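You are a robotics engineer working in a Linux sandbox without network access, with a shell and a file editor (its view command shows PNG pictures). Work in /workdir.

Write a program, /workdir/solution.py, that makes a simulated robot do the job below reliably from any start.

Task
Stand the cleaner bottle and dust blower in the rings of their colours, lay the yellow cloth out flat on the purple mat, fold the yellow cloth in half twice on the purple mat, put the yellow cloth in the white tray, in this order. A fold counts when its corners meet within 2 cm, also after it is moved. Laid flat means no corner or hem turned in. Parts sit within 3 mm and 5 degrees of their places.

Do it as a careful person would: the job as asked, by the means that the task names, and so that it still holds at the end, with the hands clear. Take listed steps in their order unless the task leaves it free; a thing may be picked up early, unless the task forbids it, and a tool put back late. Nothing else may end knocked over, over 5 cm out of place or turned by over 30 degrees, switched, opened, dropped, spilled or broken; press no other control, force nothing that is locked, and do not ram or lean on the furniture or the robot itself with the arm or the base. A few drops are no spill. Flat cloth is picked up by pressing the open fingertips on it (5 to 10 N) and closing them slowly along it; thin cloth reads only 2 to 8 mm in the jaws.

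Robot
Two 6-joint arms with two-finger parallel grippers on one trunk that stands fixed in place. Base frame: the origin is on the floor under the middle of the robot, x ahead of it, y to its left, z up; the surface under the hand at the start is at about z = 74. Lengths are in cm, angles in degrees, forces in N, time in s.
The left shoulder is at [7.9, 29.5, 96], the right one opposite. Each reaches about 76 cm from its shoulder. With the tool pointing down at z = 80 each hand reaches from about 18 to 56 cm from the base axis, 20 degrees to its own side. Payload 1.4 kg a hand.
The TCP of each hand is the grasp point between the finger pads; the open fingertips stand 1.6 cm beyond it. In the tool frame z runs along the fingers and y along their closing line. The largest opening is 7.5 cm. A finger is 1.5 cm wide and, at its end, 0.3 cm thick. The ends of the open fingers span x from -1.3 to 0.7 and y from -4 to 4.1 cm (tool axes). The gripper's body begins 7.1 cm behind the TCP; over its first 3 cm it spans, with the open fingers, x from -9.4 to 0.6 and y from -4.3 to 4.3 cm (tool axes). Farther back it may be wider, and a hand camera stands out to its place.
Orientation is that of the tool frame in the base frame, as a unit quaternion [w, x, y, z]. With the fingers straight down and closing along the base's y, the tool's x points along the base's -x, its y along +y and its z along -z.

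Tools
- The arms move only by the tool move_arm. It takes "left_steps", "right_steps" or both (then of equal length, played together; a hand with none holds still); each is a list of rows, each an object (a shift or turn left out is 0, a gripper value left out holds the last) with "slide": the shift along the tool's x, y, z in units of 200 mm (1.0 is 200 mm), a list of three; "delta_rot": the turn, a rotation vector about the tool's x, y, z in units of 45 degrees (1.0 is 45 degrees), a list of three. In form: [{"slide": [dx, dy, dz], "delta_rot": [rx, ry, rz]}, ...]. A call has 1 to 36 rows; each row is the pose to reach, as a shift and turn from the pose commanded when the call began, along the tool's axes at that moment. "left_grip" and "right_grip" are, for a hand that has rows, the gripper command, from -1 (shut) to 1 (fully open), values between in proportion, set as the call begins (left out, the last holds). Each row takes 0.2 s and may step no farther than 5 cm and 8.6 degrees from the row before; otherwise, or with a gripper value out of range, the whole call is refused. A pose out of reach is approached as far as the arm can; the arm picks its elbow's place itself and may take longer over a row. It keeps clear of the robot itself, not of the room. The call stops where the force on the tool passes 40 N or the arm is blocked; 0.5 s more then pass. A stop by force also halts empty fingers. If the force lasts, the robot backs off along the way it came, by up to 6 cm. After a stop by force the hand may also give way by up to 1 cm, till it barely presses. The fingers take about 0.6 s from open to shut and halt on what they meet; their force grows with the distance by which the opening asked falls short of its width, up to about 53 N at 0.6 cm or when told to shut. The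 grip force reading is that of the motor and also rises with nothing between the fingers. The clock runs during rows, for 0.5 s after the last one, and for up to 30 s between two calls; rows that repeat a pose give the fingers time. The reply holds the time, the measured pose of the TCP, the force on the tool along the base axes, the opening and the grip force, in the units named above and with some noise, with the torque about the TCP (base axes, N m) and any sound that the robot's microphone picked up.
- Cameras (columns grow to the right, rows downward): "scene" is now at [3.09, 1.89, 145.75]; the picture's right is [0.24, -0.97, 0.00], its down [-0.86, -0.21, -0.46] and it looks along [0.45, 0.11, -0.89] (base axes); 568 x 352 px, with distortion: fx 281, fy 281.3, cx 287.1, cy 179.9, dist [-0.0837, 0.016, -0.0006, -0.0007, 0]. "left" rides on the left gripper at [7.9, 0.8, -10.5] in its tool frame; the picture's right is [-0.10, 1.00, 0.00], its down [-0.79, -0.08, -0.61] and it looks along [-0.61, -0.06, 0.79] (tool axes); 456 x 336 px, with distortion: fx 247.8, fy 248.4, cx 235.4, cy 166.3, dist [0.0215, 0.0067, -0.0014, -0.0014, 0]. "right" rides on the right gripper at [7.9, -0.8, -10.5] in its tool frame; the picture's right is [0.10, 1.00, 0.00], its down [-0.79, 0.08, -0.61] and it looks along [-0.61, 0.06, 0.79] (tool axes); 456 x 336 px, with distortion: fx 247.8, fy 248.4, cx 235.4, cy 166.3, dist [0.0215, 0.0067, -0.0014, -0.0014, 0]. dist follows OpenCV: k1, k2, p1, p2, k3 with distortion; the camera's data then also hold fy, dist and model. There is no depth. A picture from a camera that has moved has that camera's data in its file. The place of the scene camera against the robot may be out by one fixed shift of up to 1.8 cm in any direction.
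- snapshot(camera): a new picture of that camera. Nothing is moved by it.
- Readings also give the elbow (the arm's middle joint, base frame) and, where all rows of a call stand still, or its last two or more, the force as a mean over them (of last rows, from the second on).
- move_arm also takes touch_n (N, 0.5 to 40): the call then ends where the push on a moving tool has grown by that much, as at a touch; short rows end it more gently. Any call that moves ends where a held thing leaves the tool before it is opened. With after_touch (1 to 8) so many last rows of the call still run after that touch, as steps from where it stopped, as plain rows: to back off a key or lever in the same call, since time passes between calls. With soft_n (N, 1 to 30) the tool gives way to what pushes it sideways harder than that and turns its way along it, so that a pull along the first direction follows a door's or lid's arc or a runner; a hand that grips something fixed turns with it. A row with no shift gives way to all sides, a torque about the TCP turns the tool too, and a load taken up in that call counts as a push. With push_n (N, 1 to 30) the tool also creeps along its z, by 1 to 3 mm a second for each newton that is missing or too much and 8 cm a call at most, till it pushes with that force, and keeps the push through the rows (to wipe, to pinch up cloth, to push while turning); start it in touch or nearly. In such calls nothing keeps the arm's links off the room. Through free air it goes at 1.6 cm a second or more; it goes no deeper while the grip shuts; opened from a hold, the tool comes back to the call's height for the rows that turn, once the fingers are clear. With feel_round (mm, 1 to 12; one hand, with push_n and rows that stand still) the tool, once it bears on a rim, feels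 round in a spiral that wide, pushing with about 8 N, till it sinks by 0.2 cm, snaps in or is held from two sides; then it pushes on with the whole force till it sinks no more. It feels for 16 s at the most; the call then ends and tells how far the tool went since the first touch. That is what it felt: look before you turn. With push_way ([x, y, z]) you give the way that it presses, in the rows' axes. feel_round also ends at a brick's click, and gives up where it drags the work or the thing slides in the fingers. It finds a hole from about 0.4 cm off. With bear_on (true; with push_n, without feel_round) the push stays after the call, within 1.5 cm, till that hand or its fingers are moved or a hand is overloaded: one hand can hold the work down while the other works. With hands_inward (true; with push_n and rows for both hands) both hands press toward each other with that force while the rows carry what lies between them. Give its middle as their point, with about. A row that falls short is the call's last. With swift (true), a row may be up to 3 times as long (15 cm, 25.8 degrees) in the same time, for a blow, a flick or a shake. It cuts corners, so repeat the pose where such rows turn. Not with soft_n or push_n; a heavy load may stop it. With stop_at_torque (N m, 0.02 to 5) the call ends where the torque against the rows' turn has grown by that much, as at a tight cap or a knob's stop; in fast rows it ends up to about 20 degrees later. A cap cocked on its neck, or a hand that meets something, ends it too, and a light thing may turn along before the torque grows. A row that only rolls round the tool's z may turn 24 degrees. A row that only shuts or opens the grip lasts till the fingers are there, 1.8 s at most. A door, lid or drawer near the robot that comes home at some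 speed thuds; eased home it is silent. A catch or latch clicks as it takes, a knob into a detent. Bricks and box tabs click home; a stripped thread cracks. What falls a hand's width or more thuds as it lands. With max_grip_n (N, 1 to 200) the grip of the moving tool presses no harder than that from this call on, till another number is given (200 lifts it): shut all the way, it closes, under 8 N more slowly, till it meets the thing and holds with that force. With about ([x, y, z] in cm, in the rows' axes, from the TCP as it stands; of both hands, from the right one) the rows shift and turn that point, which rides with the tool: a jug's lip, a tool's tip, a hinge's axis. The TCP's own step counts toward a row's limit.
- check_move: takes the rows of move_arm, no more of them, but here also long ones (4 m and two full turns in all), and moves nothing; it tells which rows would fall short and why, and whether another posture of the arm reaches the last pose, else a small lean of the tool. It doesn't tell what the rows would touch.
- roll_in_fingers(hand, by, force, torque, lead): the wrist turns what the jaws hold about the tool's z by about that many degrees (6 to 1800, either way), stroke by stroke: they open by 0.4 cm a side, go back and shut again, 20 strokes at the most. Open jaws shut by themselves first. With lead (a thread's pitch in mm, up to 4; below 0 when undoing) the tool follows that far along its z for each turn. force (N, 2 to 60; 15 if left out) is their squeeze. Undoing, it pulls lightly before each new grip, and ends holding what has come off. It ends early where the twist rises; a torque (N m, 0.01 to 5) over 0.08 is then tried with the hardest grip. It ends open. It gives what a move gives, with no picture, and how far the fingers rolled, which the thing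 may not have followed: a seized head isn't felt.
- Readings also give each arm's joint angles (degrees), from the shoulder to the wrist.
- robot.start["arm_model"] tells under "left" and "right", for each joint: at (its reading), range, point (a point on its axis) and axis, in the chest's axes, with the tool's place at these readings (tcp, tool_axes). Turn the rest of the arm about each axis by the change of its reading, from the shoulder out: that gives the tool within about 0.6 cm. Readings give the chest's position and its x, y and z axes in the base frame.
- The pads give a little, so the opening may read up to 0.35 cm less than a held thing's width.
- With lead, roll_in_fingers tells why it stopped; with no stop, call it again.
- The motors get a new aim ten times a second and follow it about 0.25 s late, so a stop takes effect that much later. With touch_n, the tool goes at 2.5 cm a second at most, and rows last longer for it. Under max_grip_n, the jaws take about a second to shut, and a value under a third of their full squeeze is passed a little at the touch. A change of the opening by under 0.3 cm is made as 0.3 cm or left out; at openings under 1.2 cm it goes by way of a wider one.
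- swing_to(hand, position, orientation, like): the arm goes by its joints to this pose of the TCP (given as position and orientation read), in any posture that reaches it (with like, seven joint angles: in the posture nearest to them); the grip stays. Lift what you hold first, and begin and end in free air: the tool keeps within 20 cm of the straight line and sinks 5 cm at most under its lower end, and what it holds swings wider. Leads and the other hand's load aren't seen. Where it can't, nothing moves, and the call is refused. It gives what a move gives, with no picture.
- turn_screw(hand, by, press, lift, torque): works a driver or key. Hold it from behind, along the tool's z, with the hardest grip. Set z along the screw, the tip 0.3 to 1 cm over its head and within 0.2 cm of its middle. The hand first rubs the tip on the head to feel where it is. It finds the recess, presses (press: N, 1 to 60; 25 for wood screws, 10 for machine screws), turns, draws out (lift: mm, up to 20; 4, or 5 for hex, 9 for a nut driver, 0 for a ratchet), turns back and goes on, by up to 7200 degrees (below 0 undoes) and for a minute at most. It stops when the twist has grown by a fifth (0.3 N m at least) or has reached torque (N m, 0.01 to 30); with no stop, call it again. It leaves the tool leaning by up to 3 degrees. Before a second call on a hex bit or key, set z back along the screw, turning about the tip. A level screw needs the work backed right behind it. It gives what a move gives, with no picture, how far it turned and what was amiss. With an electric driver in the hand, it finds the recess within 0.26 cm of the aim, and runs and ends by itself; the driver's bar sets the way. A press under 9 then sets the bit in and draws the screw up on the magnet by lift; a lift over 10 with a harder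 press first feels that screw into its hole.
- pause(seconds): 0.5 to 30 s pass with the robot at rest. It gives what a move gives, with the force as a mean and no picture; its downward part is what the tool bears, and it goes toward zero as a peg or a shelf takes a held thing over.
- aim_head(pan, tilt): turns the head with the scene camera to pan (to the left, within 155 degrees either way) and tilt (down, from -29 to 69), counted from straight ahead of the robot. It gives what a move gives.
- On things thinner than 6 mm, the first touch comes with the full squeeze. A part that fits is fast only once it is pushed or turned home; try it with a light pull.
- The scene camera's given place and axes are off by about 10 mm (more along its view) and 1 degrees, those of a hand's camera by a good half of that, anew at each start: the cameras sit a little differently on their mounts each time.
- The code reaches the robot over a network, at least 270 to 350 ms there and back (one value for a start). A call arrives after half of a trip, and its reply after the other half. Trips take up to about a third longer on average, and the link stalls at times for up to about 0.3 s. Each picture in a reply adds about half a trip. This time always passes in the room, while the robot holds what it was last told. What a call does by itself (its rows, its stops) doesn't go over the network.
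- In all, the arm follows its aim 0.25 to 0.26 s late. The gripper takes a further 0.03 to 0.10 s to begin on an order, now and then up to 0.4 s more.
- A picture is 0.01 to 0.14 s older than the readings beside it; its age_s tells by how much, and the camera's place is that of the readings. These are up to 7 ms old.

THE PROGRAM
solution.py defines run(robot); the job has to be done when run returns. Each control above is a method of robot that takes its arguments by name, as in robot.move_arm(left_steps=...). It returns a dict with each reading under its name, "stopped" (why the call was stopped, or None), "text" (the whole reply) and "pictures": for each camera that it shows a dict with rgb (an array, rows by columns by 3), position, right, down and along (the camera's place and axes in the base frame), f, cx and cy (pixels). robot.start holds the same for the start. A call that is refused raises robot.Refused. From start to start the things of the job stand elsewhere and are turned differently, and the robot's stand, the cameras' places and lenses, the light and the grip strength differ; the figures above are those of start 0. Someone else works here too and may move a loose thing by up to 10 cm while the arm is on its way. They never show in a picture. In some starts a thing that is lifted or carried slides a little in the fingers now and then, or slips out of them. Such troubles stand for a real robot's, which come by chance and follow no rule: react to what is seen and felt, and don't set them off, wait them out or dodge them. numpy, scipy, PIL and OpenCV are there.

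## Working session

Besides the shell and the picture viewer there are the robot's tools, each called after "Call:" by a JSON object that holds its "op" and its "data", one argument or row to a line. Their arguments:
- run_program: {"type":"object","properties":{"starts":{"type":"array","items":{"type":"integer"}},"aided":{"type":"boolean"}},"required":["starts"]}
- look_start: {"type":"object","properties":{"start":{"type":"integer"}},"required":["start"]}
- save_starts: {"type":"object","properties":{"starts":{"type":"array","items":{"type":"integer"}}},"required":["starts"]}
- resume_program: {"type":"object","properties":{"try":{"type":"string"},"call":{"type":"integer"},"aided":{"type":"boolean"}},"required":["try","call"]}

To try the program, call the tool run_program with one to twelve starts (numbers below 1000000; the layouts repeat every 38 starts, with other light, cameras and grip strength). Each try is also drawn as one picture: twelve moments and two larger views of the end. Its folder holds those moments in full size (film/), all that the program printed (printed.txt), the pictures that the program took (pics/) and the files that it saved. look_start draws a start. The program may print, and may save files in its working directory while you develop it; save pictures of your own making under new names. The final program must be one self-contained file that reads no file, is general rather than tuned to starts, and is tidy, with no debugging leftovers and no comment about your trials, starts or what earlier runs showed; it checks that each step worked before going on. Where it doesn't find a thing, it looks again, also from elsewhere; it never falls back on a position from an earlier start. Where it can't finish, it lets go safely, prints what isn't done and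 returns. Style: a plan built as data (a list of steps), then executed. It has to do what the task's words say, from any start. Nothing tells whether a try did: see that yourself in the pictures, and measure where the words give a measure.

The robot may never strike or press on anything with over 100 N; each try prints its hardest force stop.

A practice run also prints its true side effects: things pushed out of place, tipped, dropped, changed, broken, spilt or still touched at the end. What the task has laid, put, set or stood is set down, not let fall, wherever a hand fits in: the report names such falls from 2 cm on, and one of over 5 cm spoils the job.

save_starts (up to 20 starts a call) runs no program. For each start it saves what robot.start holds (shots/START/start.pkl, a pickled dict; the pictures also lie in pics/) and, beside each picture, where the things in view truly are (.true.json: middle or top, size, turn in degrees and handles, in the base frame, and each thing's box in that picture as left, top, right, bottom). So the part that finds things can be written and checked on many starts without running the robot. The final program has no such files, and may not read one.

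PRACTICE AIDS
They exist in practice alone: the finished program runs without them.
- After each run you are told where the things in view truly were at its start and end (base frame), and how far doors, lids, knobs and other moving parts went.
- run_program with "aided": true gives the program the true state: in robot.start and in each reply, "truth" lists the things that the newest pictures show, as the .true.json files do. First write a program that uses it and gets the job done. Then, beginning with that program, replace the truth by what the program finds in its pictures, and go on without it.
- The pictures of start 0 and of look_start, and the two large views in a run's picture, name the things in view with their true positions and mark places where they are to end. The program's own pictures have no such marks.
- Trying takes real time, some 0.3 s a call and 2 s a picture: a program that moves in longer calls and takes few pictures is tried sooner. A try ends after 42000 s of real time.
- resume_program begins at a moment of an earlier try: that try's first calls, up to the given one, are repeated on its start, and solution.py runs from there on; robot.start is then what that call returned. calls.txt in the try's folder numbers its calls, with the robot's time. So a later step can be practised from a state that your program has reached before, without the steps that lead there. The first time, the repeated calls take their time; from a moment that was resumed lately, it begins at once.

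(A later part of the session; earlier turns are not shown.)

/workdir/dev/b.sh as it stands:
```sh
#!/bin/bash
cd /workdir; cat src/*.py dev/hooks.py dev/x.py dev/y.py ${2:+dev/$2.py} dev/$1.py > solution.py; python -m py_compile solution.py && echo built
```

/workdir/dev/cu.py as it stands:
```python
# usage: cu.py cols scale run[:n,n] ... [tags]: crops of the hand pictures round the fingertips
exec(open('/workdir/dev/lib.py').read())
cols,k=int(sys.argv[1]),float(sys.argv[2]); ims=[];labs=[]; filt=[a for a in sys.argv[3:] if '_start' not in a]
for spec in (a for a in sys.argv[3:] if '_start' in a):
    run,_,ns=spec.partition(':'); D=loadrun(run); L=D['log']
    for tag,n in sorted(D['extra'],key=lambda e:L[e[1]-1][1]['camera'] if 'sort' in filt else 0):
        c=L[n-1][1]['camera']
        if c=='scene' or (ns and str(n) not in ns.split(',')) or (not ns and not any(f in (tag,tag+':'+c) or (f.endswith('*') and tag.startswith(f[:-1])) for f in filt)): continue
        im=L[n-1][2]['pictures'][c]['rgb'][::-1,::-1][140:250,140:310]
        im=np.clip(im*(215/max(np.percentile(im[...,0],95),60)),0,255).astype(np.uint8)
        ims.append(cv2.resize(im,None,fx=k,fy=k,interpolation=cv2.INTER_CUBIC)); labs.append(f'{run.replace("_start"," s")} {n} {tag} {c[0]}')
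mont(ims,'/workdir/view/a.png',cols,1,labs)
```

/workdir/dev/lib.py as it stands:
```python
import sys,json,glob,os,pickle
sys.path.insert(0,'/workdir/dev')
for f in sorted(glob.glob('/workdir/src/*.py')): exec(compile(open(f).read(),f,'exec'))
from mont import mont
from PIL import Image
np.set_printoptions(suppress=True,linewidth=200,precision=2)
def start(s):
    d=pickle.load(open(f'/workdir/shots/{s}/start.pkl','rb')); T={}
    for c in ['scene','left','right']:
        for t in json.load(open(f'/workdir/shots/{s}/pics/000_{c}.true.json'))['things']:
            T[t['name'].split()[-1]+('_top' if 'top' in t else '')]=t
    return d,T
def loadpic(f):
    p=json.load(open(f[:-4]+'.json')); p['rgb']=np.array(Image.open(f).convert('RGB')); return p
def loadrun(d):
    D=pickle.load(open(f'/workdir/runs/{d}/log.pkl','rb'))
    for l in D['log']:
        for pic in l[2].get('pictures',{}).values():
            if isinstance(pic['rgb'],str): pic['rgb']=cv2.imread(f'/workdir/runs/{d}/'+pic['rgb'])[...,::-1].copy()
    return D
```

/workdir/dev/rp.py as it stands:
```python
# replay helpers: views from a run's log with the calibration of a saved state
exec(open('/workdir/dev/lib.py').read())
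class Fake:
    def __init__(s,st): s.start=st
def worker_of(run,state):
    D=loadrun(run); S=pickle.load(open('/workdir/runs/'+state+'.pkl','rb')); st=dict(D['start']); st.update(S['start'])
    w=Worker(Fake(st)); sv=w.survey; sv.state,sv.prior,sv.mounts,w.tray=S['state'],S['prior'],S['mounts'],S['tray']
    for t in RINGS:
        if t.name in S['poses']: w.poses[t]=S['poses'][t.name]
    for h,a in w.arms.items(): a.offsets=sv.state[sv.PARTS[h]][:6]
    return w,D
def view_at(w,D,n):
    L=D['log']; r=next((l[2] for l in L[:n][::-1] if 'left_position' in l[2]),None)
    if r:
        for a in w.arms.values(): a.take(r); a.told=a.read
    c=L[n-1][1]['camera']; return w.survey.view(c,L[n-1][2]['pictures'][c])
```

```bash
cd /workdir && cat dev/y.py dev/e31.py dev/e97.py dev/s.sh && cat dev/hooks.py && wc -l dev/x.py
```

```text
def corners_now(d, tag='c'):
    peek(tag); return true_cloth()[0]
IDX = {}
def hands_text(d): return ' '.join('%s %s gap %.2f' % (h, (d.fingertips(h) - UP * d.worker.table).round(2), d.arms[h].gap) for h in HANDS)
def name_corners(d):
    C = d.on_bench(true_cloth()[0]); m = C.mean(0)
    for k, p in enumerate(C): IDX['TB'[int(p[0] > m[0])] + 'RL'[int(p[1] > m[1])]] = k
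    dbg('corners', IDX)
def layers(tag):
    C = true_cloth()[0]
    if C is None or len(IDX) < 4: return
    P = {n: C[k, :2] for n, k in IDX.items()}; left = unit(P['BL'] - P['BR']); A = np.c_[-left_of(left), left]
    dbg('>> %s L %s R %s lens T %.1f B %.1f z %s' % (tag, (P['TL'] - P['BL']) @ A, (P['TR'] - P['BR']) @ A, length(P['TL'] - P['TR']), length(P['BL'] - P['BR']), C[[IDX[n] for n in ('TL', 'BL', 'TR', 'BR')], 2]))
    return P, A
def packet(tag, way):
    C = true_cloth()[0]
    if C is None or len(IDX) < 4: return
    C = C[[IDX[n] for n in ('TL', 'BL', 'BR', 'TR')]]; Q = (C - C[0] * [1, 1, 0]) @ turn([0, 0, way]) * [-1, 1, 1]
    dbg('>> %s max %.2f' % (tag, length(C[:, None] - C).max()), ' '.join('(%.1f %.1f %.1f)' % tuple(p) for p in Q))
def _middle(s, r, hand, place, inward, axes):
    C = true_cloth()[0]; t = ''
    if C is not None:
        K = C[np.argsort((C[:, :2] - place) @ inward)]; K = K[:2] if length(K[0] - K[3]) > 34 and abs((K[0] - K[3])[:2] @ inward) > 20 else K
        t = 'true along %.2f' % ((K[:, :2].mean(0) - place) @ left_of(inward))
    dbg('   middle', hand, 'along %.2f in %.2f' % ((r - place) @ left_of(inward), (r - place) @ inward), t)
after(Folder, 'middle_of', _middle)
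_lying2 = Folder.lying
def lying(s, way, depth, width, leeway, what):
    try: return _lying2(s, way, depth, width, leeway, what)
    finally:
        if what == 'flat' and true_cloth()[0] is not None: name_corners(s)
        elif what == 'folded': layers('strip')
        elif what == 'folded twice': packet('PACKET', s.survey.mat_yaw + SECOND_WAY)
Folder.lying = lying
after(Folder, 'in_compartment', lambda s, r: packet('TRAY', s.worker.tray[1] + 90))
def _pressed(s, r, points, axes, *a):
    if isinstance(s, Folder): dbg('   pressed', *['%s off %s h %.2f' % (h, (s.fingertips(h)[:2] - p) @ axes[h][:2, :2], s.height(h)) for h, p in points.items()])
after(Draper, 'press', _pressed)
def _heels(s, hand, point, axes, *a):
    f = sys._getframe(2).f_locals
    if 'miss' in f: dbg('   hem miss %.2f' % f['miss'], 'PUSH' if a else '')
before(Folder, 'press_heels', _heels)
def _gather(s, hands, openings, *a):
    f = sys._getframe(2).f_locals
    if 'between_fingers' in f and openings[0] == CLOSING[1]:
        try: d = [-Sheet(f['view'], s.survey, f['height'] - s.worker.table).edge_offset(f['heel'][:2] + k * left_of(f['inward']), f['inward'], 2.5) for k in (3.5, -3.5)]
        except Setback: d = 0
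        dbg('   notch yellow %.2f' % sample(f['view'].colour('yellow'), f['view'].project(f['between_fingers'])).mean(), 'depth', np.array(d))
_gather0 = Draper.gather
def gather(s, hands, openings, *a):
    if PEEKS and isinstance(s, Folder) and len(openings) > 4:
        _gather0(s, hands, openings[:1], *a)
        for h in hands: peek('tent', h)
        openings = openings[1:]
    _gather0(s, hands, openings, *a)
Draper.gather = gather
before(Folder, 'gather', _gather)
def corner_view(s, hand, quad, tag, base=0):
    try:
        p = quad.corners[3] + 4 * unit(quad.middle - quad.corners[3])
        s.hover({hand: p}, {hand: facing(bearing(quad.middle - p), 12)}, 6 + base, JAWS); peek(tag, hand)
    except Setback: pass
def _tray_view(s, r):
    if PEEKS: corner_view(s, 'left', Quad(Sheet(s.worker.overview(), s.survey, TRAY_FLOOR + 0.4), s.worker.tray[1] + 90), 'corner', 0.5)
after(Folder, 'in_compartment', _tray_view)
def _carried(s, r, ways, **k):
    if not (isinstance(s, Folder) and PEEKS): return
    caller = sys._getframe(2).f_code.co_name
    if caller == 'fold':
        f = sys._getframe(2).f_locals; peek('carried')
        if f['tilt']: packet('carried', bearing(f['way']))
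        else: layers('carried')
        dbg('     ', hands_text(s))
    else: peek('drawn'); packet('drawn', s.worker.tray[1] + 90)
after(Draper, 'carry', _carried)
def _scooped(s, r, q):
    if PEEKS: peek('scooped', 'left'); packet('scooped', bearing(q.ahead))
after(Folder, 'scoop', _scooped)
def _layers(s, h):
    dbg('   layers', h, 'gap', s.arms[h].gap)
    if PEEKS: peek('layers', h); layers('pinched ' + h)
after(Folder, 'pinch_hems', lambda s, r, *a: _layers(s, 'right')); after(Folder, 'pinch_spine', lambda s, r, *a: _layers(s, 'left'))
def _held(s, ahead, end, way, tilt):
    if PEEKS and not tilt: peek('pinched', 'left'); peek('pinched', 'right'); dbg('   held', *[ends_text(s, h, ahead) for h in HANDS])
before(Folder, 'fold', _held)
SETBACKS = 1; ROUNDS = 9
def _saved(name):
    def f(s, r, *a): save_state(s.worker, '%s%d' % (name, len(LOG)))
    return f
after(Folder, 'fold_once', _saved('strip')); after(Folder, 'fold_twice', _saved('packet'))
after(Spreader, 'lay_roughly', lambda s, r: TAG.__setitem__(0, 'rough'))
after(Spreader, 'trail', lambda s, r: TAG.__setitem__(0, 'trail'))
after(Spreader, 'lay', lambda s, r, *a: TAG.__setitem__(0, 'zed'))
after(Spreader, 'stretch', lambda s, r, *a: TAG.__setitem__(0, 'stretched'))
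after(Spreader, 'smooth', lambda s, r, *a: TAG.__setitem__(0, 'smoothed'))
_spread = Spreader.spread
def spread(s):
    try: _spread(s)
    except Trouble: s.is_flat(s.survey_bench()); raise
Spreader.spread = spread
run = guarded(whole)
SETBACKS = 0
if start_number() % 2: Folder.take_deeper = lambda *a: None
def go(robot):
    w = resumed(robot, '120_start%d/stood' % start_number()); d = Folder(w)
    d.fold_once(); save_state(w, 'strip'); d.fold_twice(); save_state(w, 'packet'); d.draw_into_tray()
run = guarded(go)
#!/bin/bash
# one-line story of each run of a batch
for r in $(ls -d /workdir/runs/$1_*); do echo "$(basename $r): $(grep -E '^\[[0-9]+\] (-- (trail|lay|fetch|open|stretch|smooth|put_down|fold|draw)|== (FLAT|FOLD|TRAY|END)|TROUBLE|CRASH| *!! SETBACK|  <(rough|stretched|smoothed))' $r/dbg.txt | sed -E 's/^\[([0-9]+)\] +<(rough|stretched|smoothed)> t=[0-9]+ open ([0-9.]+) top ([0-9.]+).*/=\3@\1/; s/^\[[0-9]+\] +//; s/-- //; s/ \(\)//; s/ t=[0-9]+.*//; s/lay_roughly/R/; s/open_out.*/OPEN/; s/trail/T/; s/ done//; s/stretch \[([0-9]), ([0-9])\]/s\1\2/; s/lay \((-?)1.00, ([0-9.]+), (F|T)[a-z]+\)/Z\1[\2\3]/; s/!! SETBACK (the yellow cloth )?/!!/' | tr '\n' ' ' | cut -c1-${2:-600})"; done


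import pickle, time, sys, os
TAGS = []; TAG = [None]; WORK = []
LOG = []
OUT = open('dbg.txt', 'w')
np.set_printoptions(suppress=True, linewidth=220, precision=2)
def dbg(*a): print('[%d]' % len(LOG), *a, file=OUT, flush=True)
_call = Rig.call
def _logged(self, name, **kw):
    t0 = time.time()
    r = _call(self, name, **kw)
    LOG.append((name, {k: (v if not k.endswith('_steps') else len(v)) for k, v in kw.items()}, {k: v for k, v in r.items() if k != 'text'}, time.time() - t0))
    if name == 'snapshot':
        f = sys._getframe(1); names = []
        while f and len(names) < 1:
            if f.f_code.co_name not in ('look', 'sheet', 'overview', 'g', 'call', '<lambda>'): names.append(f.f_code.co_name)
            f = f.f_back
        TAGS.append((TAG[0] or names[0], len(LOG))); TAG[0] = None
        c = next((t for t in r.get('truth', []) if 'cloth' in t['name']), None)
        if c and kw['camera'] == 'scene' and WORK and WORK[0].tray and WORK[1:]: dbg('  <%s>' % TAGS[-1][0], cloth_text(c))
    for k, v in r.items():
        if 'out of reach' in k: dbg('   REACH', k[:10], v[:120])
    if r.get('stopped') and not (kw.get('touch_n') and 'as much as was asked' in r['stopped']): dbg('   STOPPED', r['stopped'][:150])
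    return r
Rig.call = _logged
def truth(robot, key, top=False):
    for r in [l[2] for l in LOG[::-1]] + [robot.start]:
        for t in r.get('truth', []):
            if key in t['name'] and ('top' in t) == top: return t
def dump(robot, extra=None):
    os.makedirs('img', exist_ok=True)
    for n, l in enumerate(LOG):
        for c, pic in l[2].get('pictures', {}).items():
            name = 'img/%d%s.png' % (n + 1, c); cv2.imwrite(name, np.asarray(pic['rgb'])[..., ::-1]); pic['rgb'] = name
    pickle.dump(dict(start=robot.start, log=LOG, extra=extra), open('log.pkl', 'wb'))
def short(v):
    if isinstance(v, Shape): return v.name
    if isinstance(v, View): return '<%s>' % getattr(v, 'name', '')
    if isinstance(v, np.ndarray):
        if v.shape == (3, 3): return 'R(z=%s)' % v[:, 2].round(2)
        return str(v.round(2)) if v.size < 13 else '<%s>' % (v.shape,)
    if isinstance(v, (tuple, list)): return '(' + ', '.join(short(x) for x in v[:6]) + ')'
    if isinstance(v, dict): return '{' + ', '.join(f'{short(k)}: {short(x)}' for k, x in v.items()) + '}'
    if isinstance(v, (float, np.floating)): return '%.2f' % v
    return str(v)[:40]
def trace(cls, *names, args=False):
    for name in names:
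        def make(f, name):
            def g(self, *a, **k):
                t0 = time.process_time(); r = f(self, *a, **k)
                dbg(name, short(a) if args else '', '->', short(r), '(%.1fs)' % (time.process_time() - t0) if time.process_time() - t0 > 1 else ''); return r
            return g
        setattr(cls, name, make(getattr(cls, name), name))
def save_state(w, name):
    sv = w.survey
    pickle.dump(dict(state=sv.state, prior=sv.prior, mounts=sv.mounts, tray=w.tray, poses={t.name: p for t, p in w.poses.items()}, told={h: a.told for h, a in w.arms.items()},
                     start={k: v for k, v in w.rig.robot.start.items() if k in ('arm_model', 'chest position')}, call=len(LOG)), open(name + '.pkl', 'wb'))
    dbg('saved', name)
def load_state(robot, path):
    S = pickle.load(open('/workdir/runs/' + path + '.pkl', 'rb'))
    robot.start.update(S['start'])
    w = Worker(robot); sv = w.survey; sv.state, sv.prior, sv.mounts, w.tray = S['state'], S['prior'], S['mounts'], S['tray']
    for t in RINGS:
        if t.name in S['poses']: w.poses[t] = S['poses'][t.name]
    for h, a in w.arms.items(): a.offsets = sv.state[sv.PARTS[h]][:6]; a.told = S['told'][h]
    return w
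def now(): return next((l[2]['t'] for l in LOG[::-1] if 't' in l[2]), 0)
def own(C):
    w = WORK[0]; tm = truth(w.rig.robot, 'mat', True); C = np.array(C, float)
    return at(w.survey.from_mat((C[:, :2] - tm['top'][:2]) @ turn([0, 0, 45 * round(w.survey.mat_yaw / 45)])[:2, :2]), C[:, 2] - 74) if tm else C
def cloth_text(c):
    C = own(c['own_corners'])
    return 't=%.0f open %.2f top %.1f ' % (now(), c['lies_open'], c['top_z'] - 74) + ' '.join('(%.1f %.1f %.1f)' % tuple(p) for p in C) + ' sides ' + str(length(C - np.roll(C, -1, 0)).round(1))
def peek(tag, cam='scene'):
    TAG[0] = tag; return WORK[0].survey.look(cam)
def after(cls, name, f):
    old = getattr(cls, name)
    def g(self, *a, **k):
        r = old(self, *a, **k); f(self, r, *a, **k); return r
    setattr(cls, name, g)
def before(cls, name, f):
    old = getattr(cls, name)
    def g(self, *a, **k):
        f(self, *a, **k); return old(self, *a, **k)
    setattr(cls, name, g)
def start_number(): return int(os.getcwd().split('start')[-1])
def watch_margin(w, ways, **k):
    for h, way in ways.items():
        rows = in_steps([w.tips(h)], zip(way), 4, 20); m = [w.margin(h, [w.reaching(h, r[0])]) for r in rows]
        if min(m) < 0.3: dbg('   margin', h, '%.1f' % min(m), 'at', rows[int(np.argmin(m))][0][0])
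before(Worker, 'sweep', watch_margin)
101 dev/x.py
```

```bash
cd /workdir && mkdir -p old/v12 && cp src/*.py old/v12/ && grep -n PEEKS dev/x.py | head -3; bash dev/b.sh e97
```

```text
58:PEEKS = [True]
65:    if PEEKS: peek('pinched'); dbg('   held', *[ends_text(s, h, ahead) for h in HANDS])
built
```

Call:
{"op": "resume_program", "data": {
  "try": "120_start4",
  "call": 212,
  "aided": true
}}

```text
start 4: the program ran to its end; ended at 765 s after 140 calls; force stops 0; side effects: none; picture: runs/139_start4/film.png
truly, at the start (base frame, cm): blue screen cleaner bottle middle [49.1, 24.4, 81.2], turned 36.0 degrees; red dust blower middle [50.1, 7.2, 80.4], turned 51.0 degrees; yellow cloth middle [43.5, -26.6, 75.7], its own corners [[40.3, -21.2, 74.1], [33.9, -28.8, 74.3], [50.4, -29.6, 74.1], [47.3, -19.0, 74.1]], 27% lying open; purple mat top [54.6, 8.6, 74.0], turned -90.0 degrees; white tray top [36.8, 46.9, 74.4], turned -90.0 degrees; white tray middle [40.6, 46.9, 75.8], turned -90.0 degrees; red-taped hard disk middle [37.6, 74.8, 79.6], turned -90.0 degrees; disk holder middle [37.6, 74.8, 75.6], turned -90.0 degrees
truly, at the end (base frame, cm): blue screen cleaner bottle middle [53.0, 51.9, 81.6], turned 69.0 degrees; red dust blower middle [53.0, 42.1, 80.8], turned 93.0 degrees; yellow cloth middle [37.4, 47.8, 75.0], its own corners [[29.4, 39.0, 75.1], [30.0, 39.3, 76.4], [31.2, 37.2, 74.5], [30.6, 38.9, 74.6]], 25% lying open; purple mat top [54.6, 8.6, 74.0], turned -90.0 degrees; white tray top [36.8, 46.9, 74.4], turned -90.0 degrees; white tray middle [40.6, 46.9, 75.8], turned -90.0 degrees; red-taped hard disk middle [37.6, 74.8, 79.6], turned -90.0 degrees; disk holder middle [37.6, 74.8, 75.6], turned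 -90.0 degrees
```

```bash
cd /workdir && grep -vE '^\[[0-9]+\]   <' runs/139_start4/dbg.txt | cut -c1-220 | head -90; python dev/cu.py 4 2 139_start4 tent pinched layers
```

```text
[1] -- fold_once () t=494
[2]    lying flat ang [ 97.  99. 105. 104.] tipsides [34.8 34.4 34.5 35.3] sides [35.4 35.2 35.  36. ] ragged 0.5 blunt [0.2 0.4 0.5 0.8] mid [43.1  0.3] yaw 2
[2] corners {'BR': 0, 'TR': 1, 'TL': 2, 'BL': 3}
[4]    middle left along -0.14 in 0.13 true along -0.03
[6]    middle right along 0.23 in 0.47 true along 0.38
[12]    pressed left off [0.04 0.05] h -0.09 right off [-0.08 -0.03] h 0.19
[21]    pinched left [42.4 15.8] yaw -89 lean 8 gap 0.24 right [ 43.4 -14.9] yaw 91 lean 8 gap 0.20
[23]    held left gap 0.24 +[37.3 16. ] -[37.  16.1] right gap 0.20 +[16.  36.2] -[16.1 36.5]
[25] >> carried L [-1.64 -0.1 ] R [-3.24  0.36] lens T 34.5 B 34.9 z [5.2 5.3 5.6 5. ]
[25]       left [20.4   3.05 21.64] gap 0.24 right [ 44.01 -17.76  21.56] gap 0.20
[27] >> carried L [-0.99  0.06] R [-1.1   0.49] lens T 35.4 B 35.8 z [0.4 0.1 1.1 0.2]
[27]       left [34.35 19.91  1.71] gap 0.24 right [58.27 -1.44  1.62] gap 0.20
[32]    lying folded ang [100.  78. 102. 103.] tipsides [17.2 35.6 17.4 35.5] sides [17.9 35.2 18.  36. ] ragged 0.9 blunt [0.9 0.4 0.2 0.7] mid [40.8  0.7] yaw 47
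[32] >> strip L [-0.91  0.13] R [-1.1   0.49] lens T 35.4 B 35.8 z [0.4 0.1 1.2 0.4]
[34]    misses L 1.56 R 1.46
[40]    pressed left off [ 0.03 -0.11] h 0.08 right off [ 0.1  -0.01] h 0.34
[40]    slide right [53. -4.] by [1.2 1.2] left [35. 13.] by [1.2 1.3]
[47]    lying folded ang [101.  93. 103. 103.] tipsides [17.3 34.8 17.1 35.3] sides [17.7 35.3 17.8 35.7] ragged 0.7 blunt [0.9 0.2 0.3 0.7] mid [41.5  1.4] yaw 48
[47] >> strip L [ 0.56 -0.04] R [0.17 0.41] lens T 35.2 B 35.7 z [0.4 0.3 1.7 0.5]
[49]    misses L 0.20 R 0.30
[56]    pressed left off [0.08 0.02] h 0.09 right off [-0.03  0.01] h 0.40
[56]    slide right [54. -3.] by [0.4 0.4] left [35. 14.] by [0.3 0.3]
[63]    lying folded ang [ 99.  95. 103. 104.] tipsides [17.  35.1 17.1 35.3] sides [17.7 35.3 17.8 35.6] ragged 0.7 blunt [0.8 0.2 0.3 0.7] mid [41.5  1.4] yaw 49
[63] >> strip L [0.64 0.02] R [0.25 0.48] lens T 35.2 B 35.7 z [0.4 0.2 1.7 0.5]
[65]    misses L 0.20 R 0.15
[67]    lying folded ang [103.  94. 103. 104.] tipsides [17.  35.  17.1 35.2] sides [17.7 35.3 17.8 35.6] ragged 0.7 blunt [0.9 0.1 0.3 0.7] mid [41.5  1.4] yaw 49
[67] >> strip L [0.64 0.02] R [0.25 0.48] lens T 35.2 B 35.7 z [0.4 0.2 1.7 0.5]
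[67] saved strip
[67] -- fold_twice () t=625
[68]    lying folded ang [103.  94. 103. 104.] tipsides [17.  35.  17.1 35.2] sides [17.7 35.3 17.8 35.6] ragged 0.7 blunt [0.9 0.1 0.3 0.7] mid [41.5  1.4] yaw 49
[68] >> strip L [0.64 0.02] R [0.25 0.48] lens T 35.2 B 35.7 z [0.4 0.2 1.7 0.5]
[70]    middle right along 0.47 in 0.20 true along -0.04
[75]    pressed right off [-0.07  0.03] h 0.68
[79]    hem miss -0.43 
[84]    pressed right off [ 0.21 -0.04] h 0.56
[86]    notch yellow 0.00 depth [-0.59 -0.39]
[94]    layers right gap 0.61
[95] >> pinched right L [ 0.26 -0.3 ] R [0.26 0.62] lens T 32.1 B 33.0 z [0.4 0.2 1.7 0.3]
[97]    middle left along -0.23 in 0.01 true along 0.23
[102]    pressed left off [ 0.01 -0.04] h 0.02
[109]    layers left gap 0.27
[110] >> pinched left L [ 0.26 -0.3 ] R [0.32 0.54] lens T 32.3 B 33.1 z [0.4 0.3 1.6 0.3]
[112] >> carried max 3.78 (-0.0 0.0 4.1) (0.5 0.2 3.8) (0.9 0.8 4.0) (3.7 -0.6 4.5)
[112]       left [63.   -1.53 20.05] gap 0.27 right [ 54.43 -13.72  20.86] gap 0.61
[114] >> carried max 1.93 (-0.0 0.0 0.1) (0.8 0.2 0.2) (0.9 1.3 0.6) (0.7 0.6 1.8)
[114]       left [45.85 11.1   1.29] gap 0.27 right [36.11 -0.79  1.77] gap 0.58
[119]    lying folded twice ang [108. 105. 106. 102.] tipsides [16.8 17.5 17.1 17.4] sides [17.8 17.8 17.7 18.2] ragged 0.5 blunt [0.7 0.4 0.6 0.4] mid [48.  -2.9] yaw 144
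[119] >> PACKET max 1.98 (-0.0 0.0 0.1) (0.8 0.2 0.2) (0.9 1.3 0.6) (0.7 0.7 1.8)
[119] saved packet
[119] -- draw_into_tray () t=717
[120]    lying folded twice ang [108. 105. 106. 102.] tipsides [16.9 17.5 17.1 17.4] sides [17.8 17.8 17.8 18.2] ragged 0.5 blunt [0.8 0.4 0.6 0.4] mid [48.  -2.9] yaw 144
[120] >> PACKET max 1.98 (-0.0 0.0 0.1) (0.8 0.2 0.2) (0.9 1.3 0.6) (0.7 0.7 1.8)
[125]    pressed left off [-0.01 -0.24] h 1.39
[125]    slide left [41.  2.] by [ 2.7 -2. ]
[128]    scooped gap 0.41 tips in 3.3 h 1.0
[129] >> scooped max 1.88 (-0.0 0.0 0.1) (0.7 0.1 0.2) (0.8 1.3 0.6) (0.5 0.7 1.8)
[129]    margin left -0.9 at [35.74 52.9  76.31]
[132] >> drawn max 3.08 (-0.0 0.0 0.5) (-1.7 0.6 0.6) (-1.8 1.8 1.1) (-2.1 1.2 2.4)
[133]    margin left -0.1 at [35.74 54.3  78.01]
[137] == TRAY True max 3.08 (0.4 0.6 2.4) (-0.2 1.0 1.1) (0.4 -0.1 0.6) (-0.6 -1.5 0.5) t=760
[137] >> TRAY max 3.08 (-0.0 0.0 0.5) (-1.7 0.6 0.6) (-1.8 1.8 1.1) (-2.1 1.2 2.4)
[140] == END t=765
```

View /workdir/view/a.png

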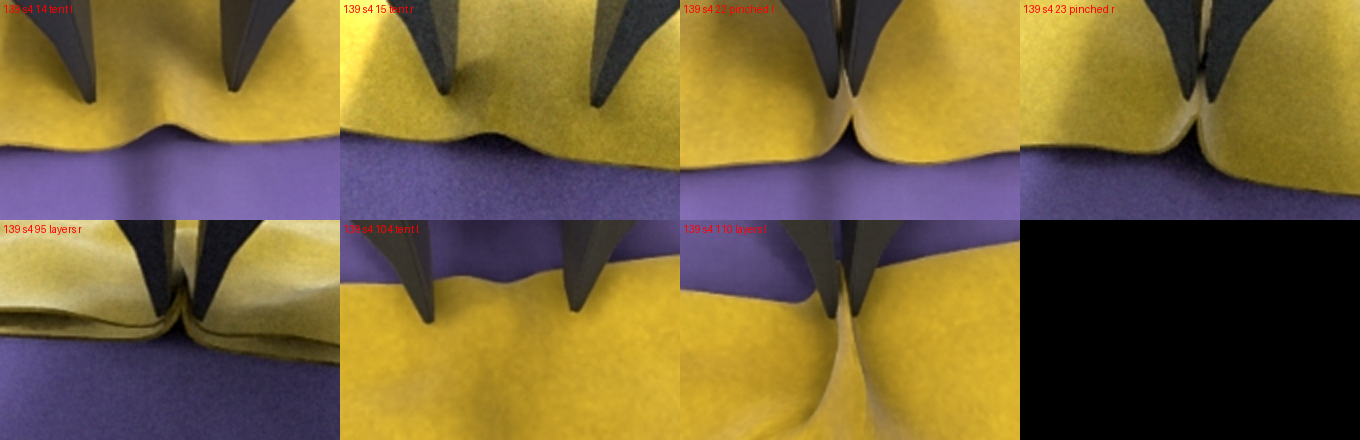

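```bash
cd /workdir && cat dev/tv.py | head -40; python dev/tv.py x1.3 c3 139_start4:112,140
```

```text
# usage: tv.py [xscale] [ccols] run[:n,n] ... [tags]: rectified top views (scene) and hand pictures
exec(open('/workdir/dev/rp.py').read())
scale=1;cols=6;MARK=False;W=24;runs=[];filt=[];K=6.5
for a in sys.argv[1:]:
    if a[0]=='x' and a[1] in '.0123': scale=float(a[1:])
    elif a[0]=='c' and a[1:].isdigit(): cols=int(a[1:])
    elif a=='mark': MARK=True
    elif a[0]=='w' and a[1:].isdigit(): W=int(a[1:])
    elif '_start' in a: runs.append(a)
    else: filt.append(a)
ims=[];labs=[]
for spec in runs:
    run,_,ns=spec.partition(':'); p=f'/workdir/runs/{run}/state.txt'
    w,D=worker_of(run,open(p).read() if os.path.exists(p) else run+'/stood'); L=D['log']
    for tag,n in D['extra']:
        c=L[n-1][1]['camera']
        if ns:
            if str(n) not in ns.split(','): continue
        elif filt and not any((f==tag+':'+c or f==tag or (f.endswith('*') and tag.startswith(f[:-1])) or f==':'+c) for f in filt): continue
        v=view_at(w,D,n); N=int(48*K*scale)
        if c=='scene':
            R=turn([0,0,w.survey.mat_yaw])[:2,:2]; u=np.linspace(W,-W,N); g=np.stack(np.meshgrid(u,u,indexing='ij'),-1)@R.T+R@[46.5,0]+[0,0]
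            yl=np.argwhere(v.colour('yellow'))[:,::-1]; P=v.on_plane(yl,w.table)[:,:2]; P=P[(np.abs(w.survey.to_mat(P))<[35,50]).all(1)]
            if len(P)>100: g=g-R@[46.5,0]+np.round((np.percentile(P,1,0)+np.percentile(P,99,0))/2)
            im=cv2.remap(v.rgb,v.project(at(g,w.table+.2)).astype(np.float32),None,cv2.INTER_CUBIC)
            T=L[n-1][2].get('truth',[]); cl=next((t for t in T if 'cloth' in t['name']),None); tm=next((t for l in [D['start']]+[x[2] for x in L] for t in l.get('truth',[]) if 'mat' in t['name'] and 'top' in t),None)
            if MARK and cl:
                for C in np.array(cl['own_corners']):
                    p=at(C[:2]-tm['top'][:2]+w.survey.mat_middle,C[2]-74+w.table); xy=v.on_plane(v.project(p[None]),w.table+.2)[0,:2]; r,cc=(W-(xy-g.mean((0,1)))@R)/(2*W)*N
                    cv2.circle(im,(int(cc),int(r)),4,(255,0,0) if C[2]>74.25 else (0,0,255),1)
        else: im=cv2.resize(np.ascontiguousarray(v.rgb[::-1,::-1][:,60:396]),(N,N),interpolation=cv2.INTER_AREA)
        im=np.clip(im*(215/max(np.percentile(im[...,0],95),60)),0,255).astype(np.uint8)
        ims.append(im); labs.append(f'{run.replace("_start"," s")} {n} {tag}')
mont(ims,'/workdir/view/a.png',cols,1,labs)
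```

View /workdir/view/a.png

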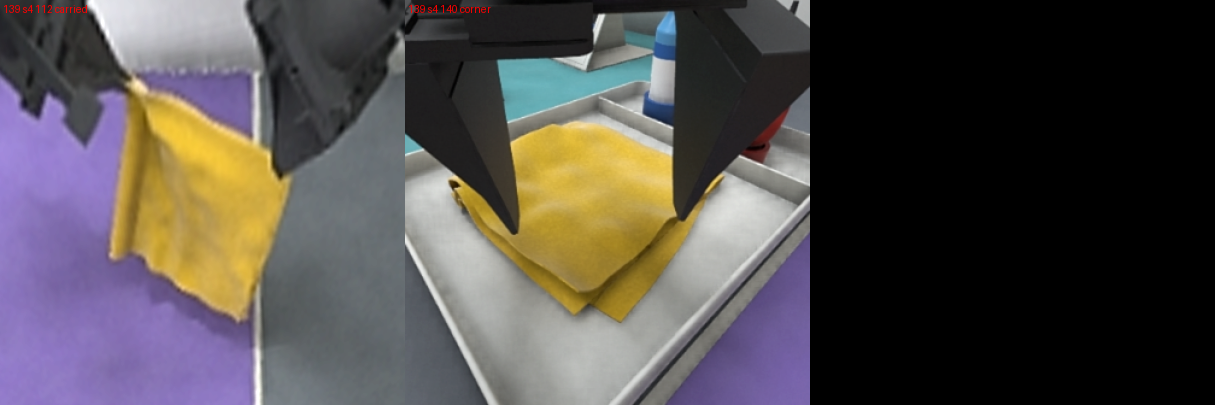

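```bash
cd /workdir && python dev/tv.py x1.3 c3 139_start4:114,119,129,132,137,140
```

```text
(no output)
```

View /workdir/view/a.png

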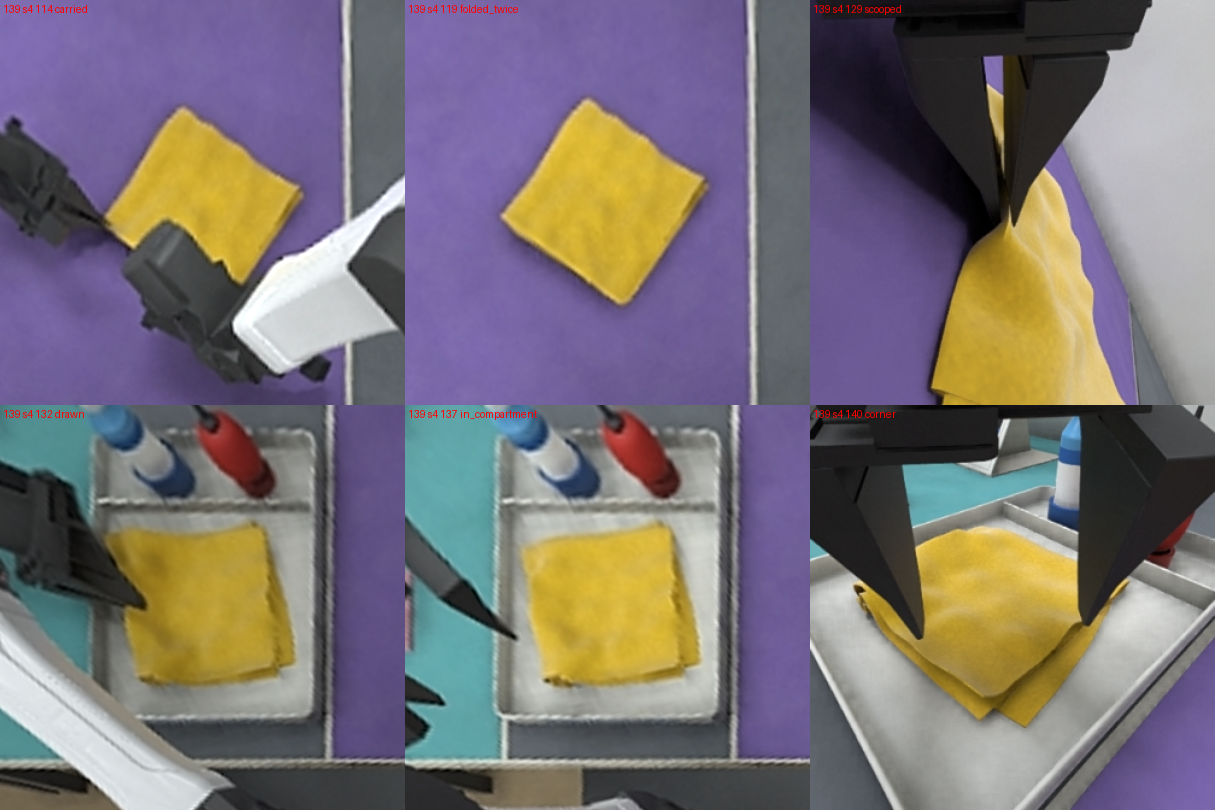

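```bash
cd /workdir && for r in $(ls -d runs/*_start* | sort -t/ -k2 -n); do if grep -q "== TRAY" $r/dbg.txt 2>/dev/null; then echo "$r"; grep -E "== (FOLD2|TRAY)|scooped gap|>> (PACKET|TRAY|scooped)" $r/dbg.txt | cut -c1-170 | uniq | tail -5; fi; done | tail -120; sed -n 40,101p dev/x.py
```

```text
runs/052_start9
[245] == FOLD2 max 4.17 (-1.6 1.0 2.5) (1.4 -1.4 0.7) (1.4 0.5 0.1) (-1.2 -0.1 0.1)
[472] == FOLD2 max 3.55 (0.7 -0.0 3.5) (0.6 -0.5 2.4) (-0.9 0.5 1.3) (-0.3 0.1 0.1)
[487] == TRAY True max 3.67 (1.5 0.5 2.7) (0.5 -0.9 1.6) (-1.7 0.6 0.9) (-0.4 -0.2 0.5) t=1138
runs/066_start0
[49] == FOLD2 max 8.54 (1.4 0.1 0.9) (-0.6 -3.7 0.7) (-2.4 4.6 0.1) (1.6 -1.0 0.1)
[67] == TRAY max 11.99 (2.5 2.3 3.2) (-1.0 6.2 1.4) (-1.8 -5.7 0.1) (0.3 -2.9 0.1)
runs/087_start0
[10]    scooped gap 0.37 tips in 4.6 h 1.1
[22] == TRAY False max 1.81 (0.1 -0.5 1.6) (-0.9 0.5 0.9) (-0.0 -0.2 0.8) (0.8 0.1 0.5) t=522
runs/088_start0
[97] == FOLD2 max 1.62 (-0.1 -0.0 1.3) (0.4 -0.2 0.3) (-0.8 -0.4 0.3) (0.5 0.6 0.1)
[106]    scooped gap 0.32 tips in 3.7 h 1.1
[118] == TRAY True max 1.36 (0.5 0.4 1.6) (-0.7 0.3 0.9) (-0.1 -0.5 0.8) (0.3 -0.2 0.6) t=576
runs/089_start34
[329] == FOLD2 max 1.14 (-0.2 0.1 0.8) (-0.0 -0.3 0.2) (0.1 0.7 0.1) (0.1 -0.5 0.1)
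[338]    scooped gap 0.5 tips in 3.2 h 0.6
[345] == TRAY True max 1.15 (0.3 0.4 1.4) (-0.2 -0.0 0.8) (-0.3 -0.2 0.6) (0.1 -0.1 0.5) t=856
runs/089_start8
[394] == FOLD2 max 3.08 (-0.1 -0.1 2.6) (0.2 -0.6 1.9) (-1.0 -0.7 0.6) (0.9 1.4 0.1)
[403]    scooped gap 0.34 tips in 3.2 h 0.5
[410] == TRAY True max 2.66 (0.9 0.4 2.9) (0.1 -0.6 2.3) (-0.9 0.1 1.1) (-0.1 0.1 0.5) t=948
runs/089_start9
[253] == FOLD2 max 1.63 (-0.0 -0.1 0.7) (-0.3 -0.6 0.5) (0.1 -0.3 0.3) (0.2 0.9 0.1)
[262]    scooped gap 0.33 tips in 3.3 h 0.7
[269] == TRAY True max 1.10 (0.2 0.0 1.1) (-0.5 -0.1 1.0) (-0.2 -0.1 0.8) (0.5 0.1 0.5) t=590
runs/120_start0
[340] == FOLD2 max 1.69 (0.0 0.1 1.1) (0.1 -0.7 0.7) (0.2 -0.3 0.5) (-0.3 0.8 0.1)
[349]    scooped gap 0.25 tips in 3.3 h 0.9
[356] == TRAY True max 2.24 (1.2 0.4 1.5) (-0.7 -0.6 1.2) (-0.6 -0.5 1.0) (0.1 0.6 0.5) t=766
runs/120_start11
[426] == FOLD2 max 5.98 (3.1 -1.5 1.0) (-1.5 -0.0 0.4) (0.1 -0.6 0.1) (-1.7 2.0 0.1)
[435]    scooped gap 0.31 tips in 3.3 h 0.9
[442] == TRAY True max 5.37 (1.2 -2.7 1.6) (-0.9 1.0 0.8) (-0.3 -0.6 0.5) (-0.0 2.4 0.5) t=927
runs/120_start16
[336] == FOLD2 max 2.05 (-0.3 0.5 1.6) (-0.8 -0.5 0.5) (0.2 -0.4 0.1) (0.9 0.5 0.1)
[345]    scooped gap 0.33 tips in 3.3 h 0.7
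[352] == TRAY True max 2.20 (0.6 0.9 1.9) (-0.7 0.5 0.9) (-0.2 -0.6 0.5) (0.3 -0.8 0.5) t=768
runs/120_start18
[275] == FOLD2 max 3.18 (0.6 -0.6 0.8) (-0.4 -0.7 0.6) (-1.1 -0.6 0.1) (1.0 1.8 0.1)
[284]    scooped gap 0.18 tips in 3.1 h 1.0
[291] == TRAY True max 2.55 (-0.0 -0.4 2.9) (0.2 -0.1 2.8) (-0.4 0.1 2.7) (0.2 0.4 0.5) t=644
runs/120_start19
[446] == FOLD2 max 1.96 (0.4 0.4 1.8) (-0.4 -0.7 0.3) (0.0 -0.5 0.2) (-0.0 0.8 0.1)
[455]    scooped gap 0.53 tips in 3.3 h 1.0
[462] == TRAY True max 2.08 (1.1 0.4 2.6) (-0.4 -0.4 1.4) (-0.4 -0.3 1.3) (-0.2 0.3 1.3) t=1014
runs/120_start20
[293] == FOLD2 max 1.03 (0.3 -0.1 0.7) (0.1 -0.4 0.4) (-0.4 -0.0 0.1) (-0.0 0.5 0.1)
[302]    scooped gap 0.32 tips in 3.4 h 0.9
[309] == TRAY True max 1.15 (0.3 -0.4 1.1) (-0.1 -0.5 0.8) (-0.3 0.3 0.6) (0.1 0.6 0.5) t=665
runs/120_start6
[435] == FOLD2 max 2.82 (-0.5 -0.3 2.6) (-0.7 0.9 2.0) (0.9 0.9 1.1) (0.3 -1.5 0.8)
[444]    scooped gap 0.35 tips in 3.3 h 0.8
[451] == TRAY True max 2.44 (0.2 0.6 2.0) (-0.4 -0.8 1.9) (0.6 1.2 1.2) (-0.4 -1.0 0.5) t=1111
runs/138_start4
[138] >> PACKET max 2.12 (-0.0 0.0 0.1) (1.1 1.3 0.1) (1.2 1.6 0.8) (1.1 -0.0 1.5)
[146]    scooped gap 0.27 tips in 3.2 h 1.1
[147] >> scooped max 2.22 (-0.0 0.0 0.1) (1.2 1.2 0.1) (1.4 1.6 0.8) (0.2 0.1 1.6)
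[155] == TRAY True max 2.52 (1.3 0.0 2.0) (-0.7 0.2 1.4) (0.1 -0.1 0.5) (-0.7 -0.1 0.5) t=799
[155] >> TRAY max 2.52 (-0.0 0.0 0.5) (0.6 0.5 0.5) (0.5 0.7 1.4) (-1.1 -0.6 2.0)
runs/139_start4
[120] >> PACKET max 1.98 (-0.0 0.0 0.1) (0.8 0.2 0.2) (0.9 1.3 0.6) (0.7 0.7 1.8)
[128]    scooped gap 0.41 tips in 3.3 h 1.0
[129] >> scooped max 1.88 (-0.0 0.0 0.1) (0.7 0.1 0.2) (0.8 1.3 0.6) (0.5 0.7 1.8)
[137] == TRAY True max 3.08 (0.4 0.6 2.4) (-0.2 1.0 1.1) (0.4 -0.1 0.6) (-0.6 -1.5 0.5) t=760
[137] >> TRAY max 3.08 (-0.0 0.0 0.5) (-1.7 0.6 0.6) (-1.8 1.8 1.1) (-2.1 1.2 2.4)
after(Draper, 'pinch', lambda s, r, points, axes, *a, **k: dbg('   pinched', ' '.join('%s %s yaw %.0f lean %.0f gap %.2f' % (h, s.on_bench(p).round(1), wrap(bearing(axes[h][:2, 1]) - 90), math.degrees(math.acos(min(1, -axes[h][2, 2]))), s.arms[h].gap) for h, p in points.items())))
def _flat(s, r, sheet):
    q = Quad(sheet, s.survey.mat_yaw); dbg('   flat?', r, 'share %.2f' % sheet.share, quad_text(s, q))
    if r: dbg('== FLAT t=%.0f' % now(), cloth_text(true_cloth()[1]) if true_cloth()[1] else ''); save_state(s.worker, 'flat')
after(Spreader, 'is_flat', _flat)
after(Spreader, 'hems_of', lambda s, r, sheet: dbg('   hems', ' '.join('%.1f:%s-%s' % (f, s.on_bench(sheet.points[a]).round(), s.on_bench(sheet.points[b]).round()) for f, w, (a, b) in r[:3])))
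_lying = Folder.lying
def lying(s, way, depth, width, leeway, what):
    caller = sys._getframe(1).f_code.co_name
    TAG[0] = what.replace(' ', '_'); sb = s.survey_bench
    def spy():
        sheet = sb(); dbg('   lying', what, quad_text(s, Quad(sheet, s.survey.mat_yaw + way)))
        return sheet
    s.survey_bench = spy
    try: return _lying(s, way, depth, width, leeway, what)
    finally: del s.survey_bench
Folder.lying = lying
after(Folder, 'in_compartment', lambda s, r: dbg('== TRAY', r, gaps_text(2), 't=%.0f' % now()))
PEEKS = [True]
def ends_text(s, hand, along):
    C = true_cloth()[0]
    if C is None: return ''
    D = length(C[:, :2] - s.fingertips(hand)[:2]); side = (C[:, :2] - s.fingertips(hand)[:2]) @ along
    return '%s gap %.2f +%s -%s' % (hand, s.arms[hand].gap, D[side > 0].round(1), D[side < 0].round(1))
def _fold(s, ahead, end, way, tilt):
    if PEEKS: peek('pinched'); dbg('   held', *[ends_text(s, h, ahead) for h in HANDS])
def resumed(robot, state):
    w = load_state(robot, state); WORK.append(1); open('state.txt', 'w').write(state)
    for a in w.arms.values(): a.told = a.read; a.adrift = True
    w.rig.move({h: a.goal for h, a in w.arms.items()})
    return w
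def run_number(): return int(os.getcwd().split('/')[-1].split('_')[0])
whole = run
def guarded(f):
    def run(robot):
        try: f(robot)
        except (Trouble, Setback) as e: dbg('TROUBLE', e); peek('trouble')
        except Exception: dbg('CRASH', traceback.format_exc())
        finally: dbg('== END t=%.0f' % now()); dump(robot, TAGS)
    return run


after(Folder, 'hem_misses', lambda s, r, *a: dbg('   misses L %.2f R %.2f' % (r['left'], r['right'])))
after(Folder, 'scoop', lambda s, r, q: dbg('   scooped gap', s.arms['left'].gap, 'tips in %.1f' % ((q.corners[1:3].mean(0) - s.fingertips('left')[:2]) @ q.ahead), 'h %.1f' % s.height('left')))
before(Draper, 'slide', lambda s, shifts, *a, **k: dbg('   slide', *['%s %s by %s' % (h, s.on_bench(s.fingertips(h)).round(), v.round(1)) for h, v in shifts.items()]))
for _n in ('stretch', 'smooth'):
    after(Spreader, _n, lambda s, r, q, place, n=_n: dbg('-- %s' % n, place, 'done' if r else 'NOT REACHED', 't=%.0f' % now()))
def true_thing(thing): return next((t for t in LOG[-1][2].get('truth', []) + LOG[-2][2].get('truth', []) if thing.name in t['name']), None)
def _sight(s, r, hand, thing, hold, spot=None):
    t = true_thing(thing); tm = truth(s.rig.robot, 'mat', True); txt = 'sh %s miss %.2f P %s' % (np.round(s.last[0], 2), s.last[1], s.pitches)
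    if r:
        foot, frame = s.held_pose(hand, r[0]); A = turn([0, 0, bearing(s.worker.arms[hand].pose[1][:, 1]) - 90])
        txt += ' hold %s tilt %s' % (r[0][0].round(1), np.degrees((frame[:, 2] @ A)[:2]).round())
        if spot is not None: txt += ' off %s' % ((foot - r[1]) @ A)
        if spot is not None and t and tm: txt += ' ERR %s' % ((foot + frame[:, 2] * thing.height / 2 - r[1] - (np.array(t['centre']) - tm['top'] - [-1.6, 43.3 if thing is BOTTLE else 33.3, .4])) @ A)
    dbg('   sight', txt, 'true tilt', t and t['tilt'])
after(Stander, 'sight', _sight)
after(Stander, 'stands', lambda s, r, v, t: dbg('   stands', v.name, r, np.round(s.last, 2)))
after(Stander, 'locate', lambda s, r, t, *a: dbg('-- locate', t.name, (s.poses[t][0] + s.poses[t][1][:, 2] * t.height / 2).round(1), s.poses[t][1][:, 2], 'true', {k: v for k, v in (truth(s.rig.robot, t.name) or {}).items() if k in ('centre', 'tilt')}, 't=%.0f' % now()))
after(Stander, 'pick', lambda s, r, h, t, g: dbg('-- pick', h, short(r)))
after(Stander, 'set_down', lambda s, r, h, t, hold, spot, ring: dbg('-- set_down ring', ring, r[0]))
after(Stander, 'lower', lambda s, r, *a: dbg('   lower %.2f' % r))
```

```bash
cd /workdir && for r in $(ls -d runs/1[012]*_start* | sort -t/ -k2 -n); do grep -h "== FLAT" $r/dbg.txt 2>/dev/null | head -1 | sed "s|^|$(basename $r) |"; done | python -c "
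import sys,re,numpy as np
Z=[]
for l in sys.stdin:
    P=np.array([[float(x) for x in m.split()] for m in re.findall(r'\(([-\d. ]+)\)',l)])
    if len(P)<4: continue
    m=P.mean(0); d={'BT'[int(p[0]>m[0])]+'RL'[int(p[1]>m[1])]:p[2] for p in P}
    if len(d)==4: Z.append([d[k] for k in ('TR','TL','BR','BL')]); print(l.split()[0],Z[-1])
print(np.mean(Z,0))
"; grep -h "== FOLD1" runs/120_start*/dbg.txt | cut -c1-150 | tail -40
```

```text
108_start3 [np.float64(0.3), np.float64(2.7), np.float64(0.1), np.float64(0.5)]
108_start5 [np.float64(1.9), np.float64(0.1), np.float64(1.4), np.float64(0.1)]
116_start12 [np.float64(0.9), np.float64(0.5), np.float64(0.3), np.float64(1.3)]
116_start13 [np.float64(0.1), np.float64(1.8), np.float64(1.7), np.float64(0.2)]
116_start17 [np.float64(1.4), np.float64(0.1), np.float64(0.1), np.float64(0.1)]
116_start27 [np.float64(0.2), np.float64(1.4), np.float64(0.1), np.float64(0.1)]
116_start3 [np.float64(0.1), np.float64(1.4), np.float64(0.9), np.float64(0.1)]
116_start5 [np.float64(0.1), np.float64(0.1), np.float64(0.2), np.float64(1.2)]
116_start9 [np.float64(0.2), np.float64(0.1), np.float64(0.3), np.float64(0.1)]
120_start0 [np.float64(0.1), np.float64(1.0), np.float64(0.5), np.float64(0.3)]
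120_start10 [np.float64(1.9), np.float64(1.6), np.float64(0.1), np.float64(0.1)]
120_start11 [np.float64(0.7), np.float64(0.4), np.float64(0.7), np.float64(1.5)]
120_start15 [np.float64(0.6), np.float64(0.1), np.float64(0.1), np.float64(0.1)]
120_start16 [np.float64(0.2), np.float64(0.1), np.float64(0.9), np.float64(0.2)]
120_start18 [np.float64(0.1), np.float64(0.1), np.float64(0.1), np.float64(1.3)]
120_start19 [np.float64(0.3), np.float64(0.1), np.float64(1.3), np.float64(0.1)]
120_start20 [np.float64(0.1), np.float64(0.1), np.float64(0.1), np.float64(0.1)]
120_start22 [np.float64(0.1), np.float64(0.1), np.float64(0.7), np.float64(0.1)]
120_start4 [np.float64(1.0), np.float64(0.1), np.float64(0.9), np.float64(0.3)]
120_start6 [np.float64(0.5), np.float64(0.6), np.float64(0.2), np.float64(1.0)]
[0.54  0.625 0.535 0.44 ]
[317] == FOLD1 max 1.17  L 0.62 (0.0 -0.4 0.5) R 1.17 (1.0 0.1 0.6)
[235] == FOLD1 max 1.03  L 0.81 (-0.3 -0.8 0.1) R 1.03 (0.9 -0.4 0.3)
[431] == FOLD1 max 1.57  L 0.54 (0.0 -0.5 0.2) R 1.57 (0.7 -0.2 1.4)
[403] == FOLD1 max 2.14  L 2.14 (-0.1 -1.7 1.3) R 1.54 (1.1 -0.9 0.6)
[383] == FOLD1 max 0.62  L 0.46 (-0.2 -0.4 0.1) R 0.62 (0.6 -0.2 0.2)
[834] == FOLD1 max 2.58  L 2.56 (0.8 2.4 0.0) R 2.58 (1.1 -2.3 0.2)
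[313] == FOLD1 max 1.69  L 0.54 (-0.3 -0.5 0.0) R 1.69 (0.4 1.5 0.6)
[252] == FOLD1 max 2.20  L 2.20 (1.3 -1.4 1.1) R 0.75 (0.3 -0.7 0.2)
[423] == FOLD1 max 1.85  L 0.86 (-0.2 -0.8 0.0) R 1.85 (1.1 0.1 1.5)
[270] == FOLD1 max 0.85  L 0.30 (-0.2 0.2 0.0) R 0.85 (-0.8 0.1 0.0)
[261] == FOLD1 max 1.66  L 1.64 (-1.1 -1.2 0.3) R 1.66 (-0.6 1.5 0.5)
[457] == FOLD1 max 1.10  L 1.10 (0.6 0.2 0.9) R 1.02 (-0.2 0.9 0.5)
[263] == FOLD1 max 2.36  L 2.36 (0.6 2.3 0.0) R 1.68 (0.0 1.1 1.3)
[412] == FOLD1 max 1.91  L 1.91 (1.3 -0.8 1.2) R 1.27 (-0.9 -0.8 0.4)
```

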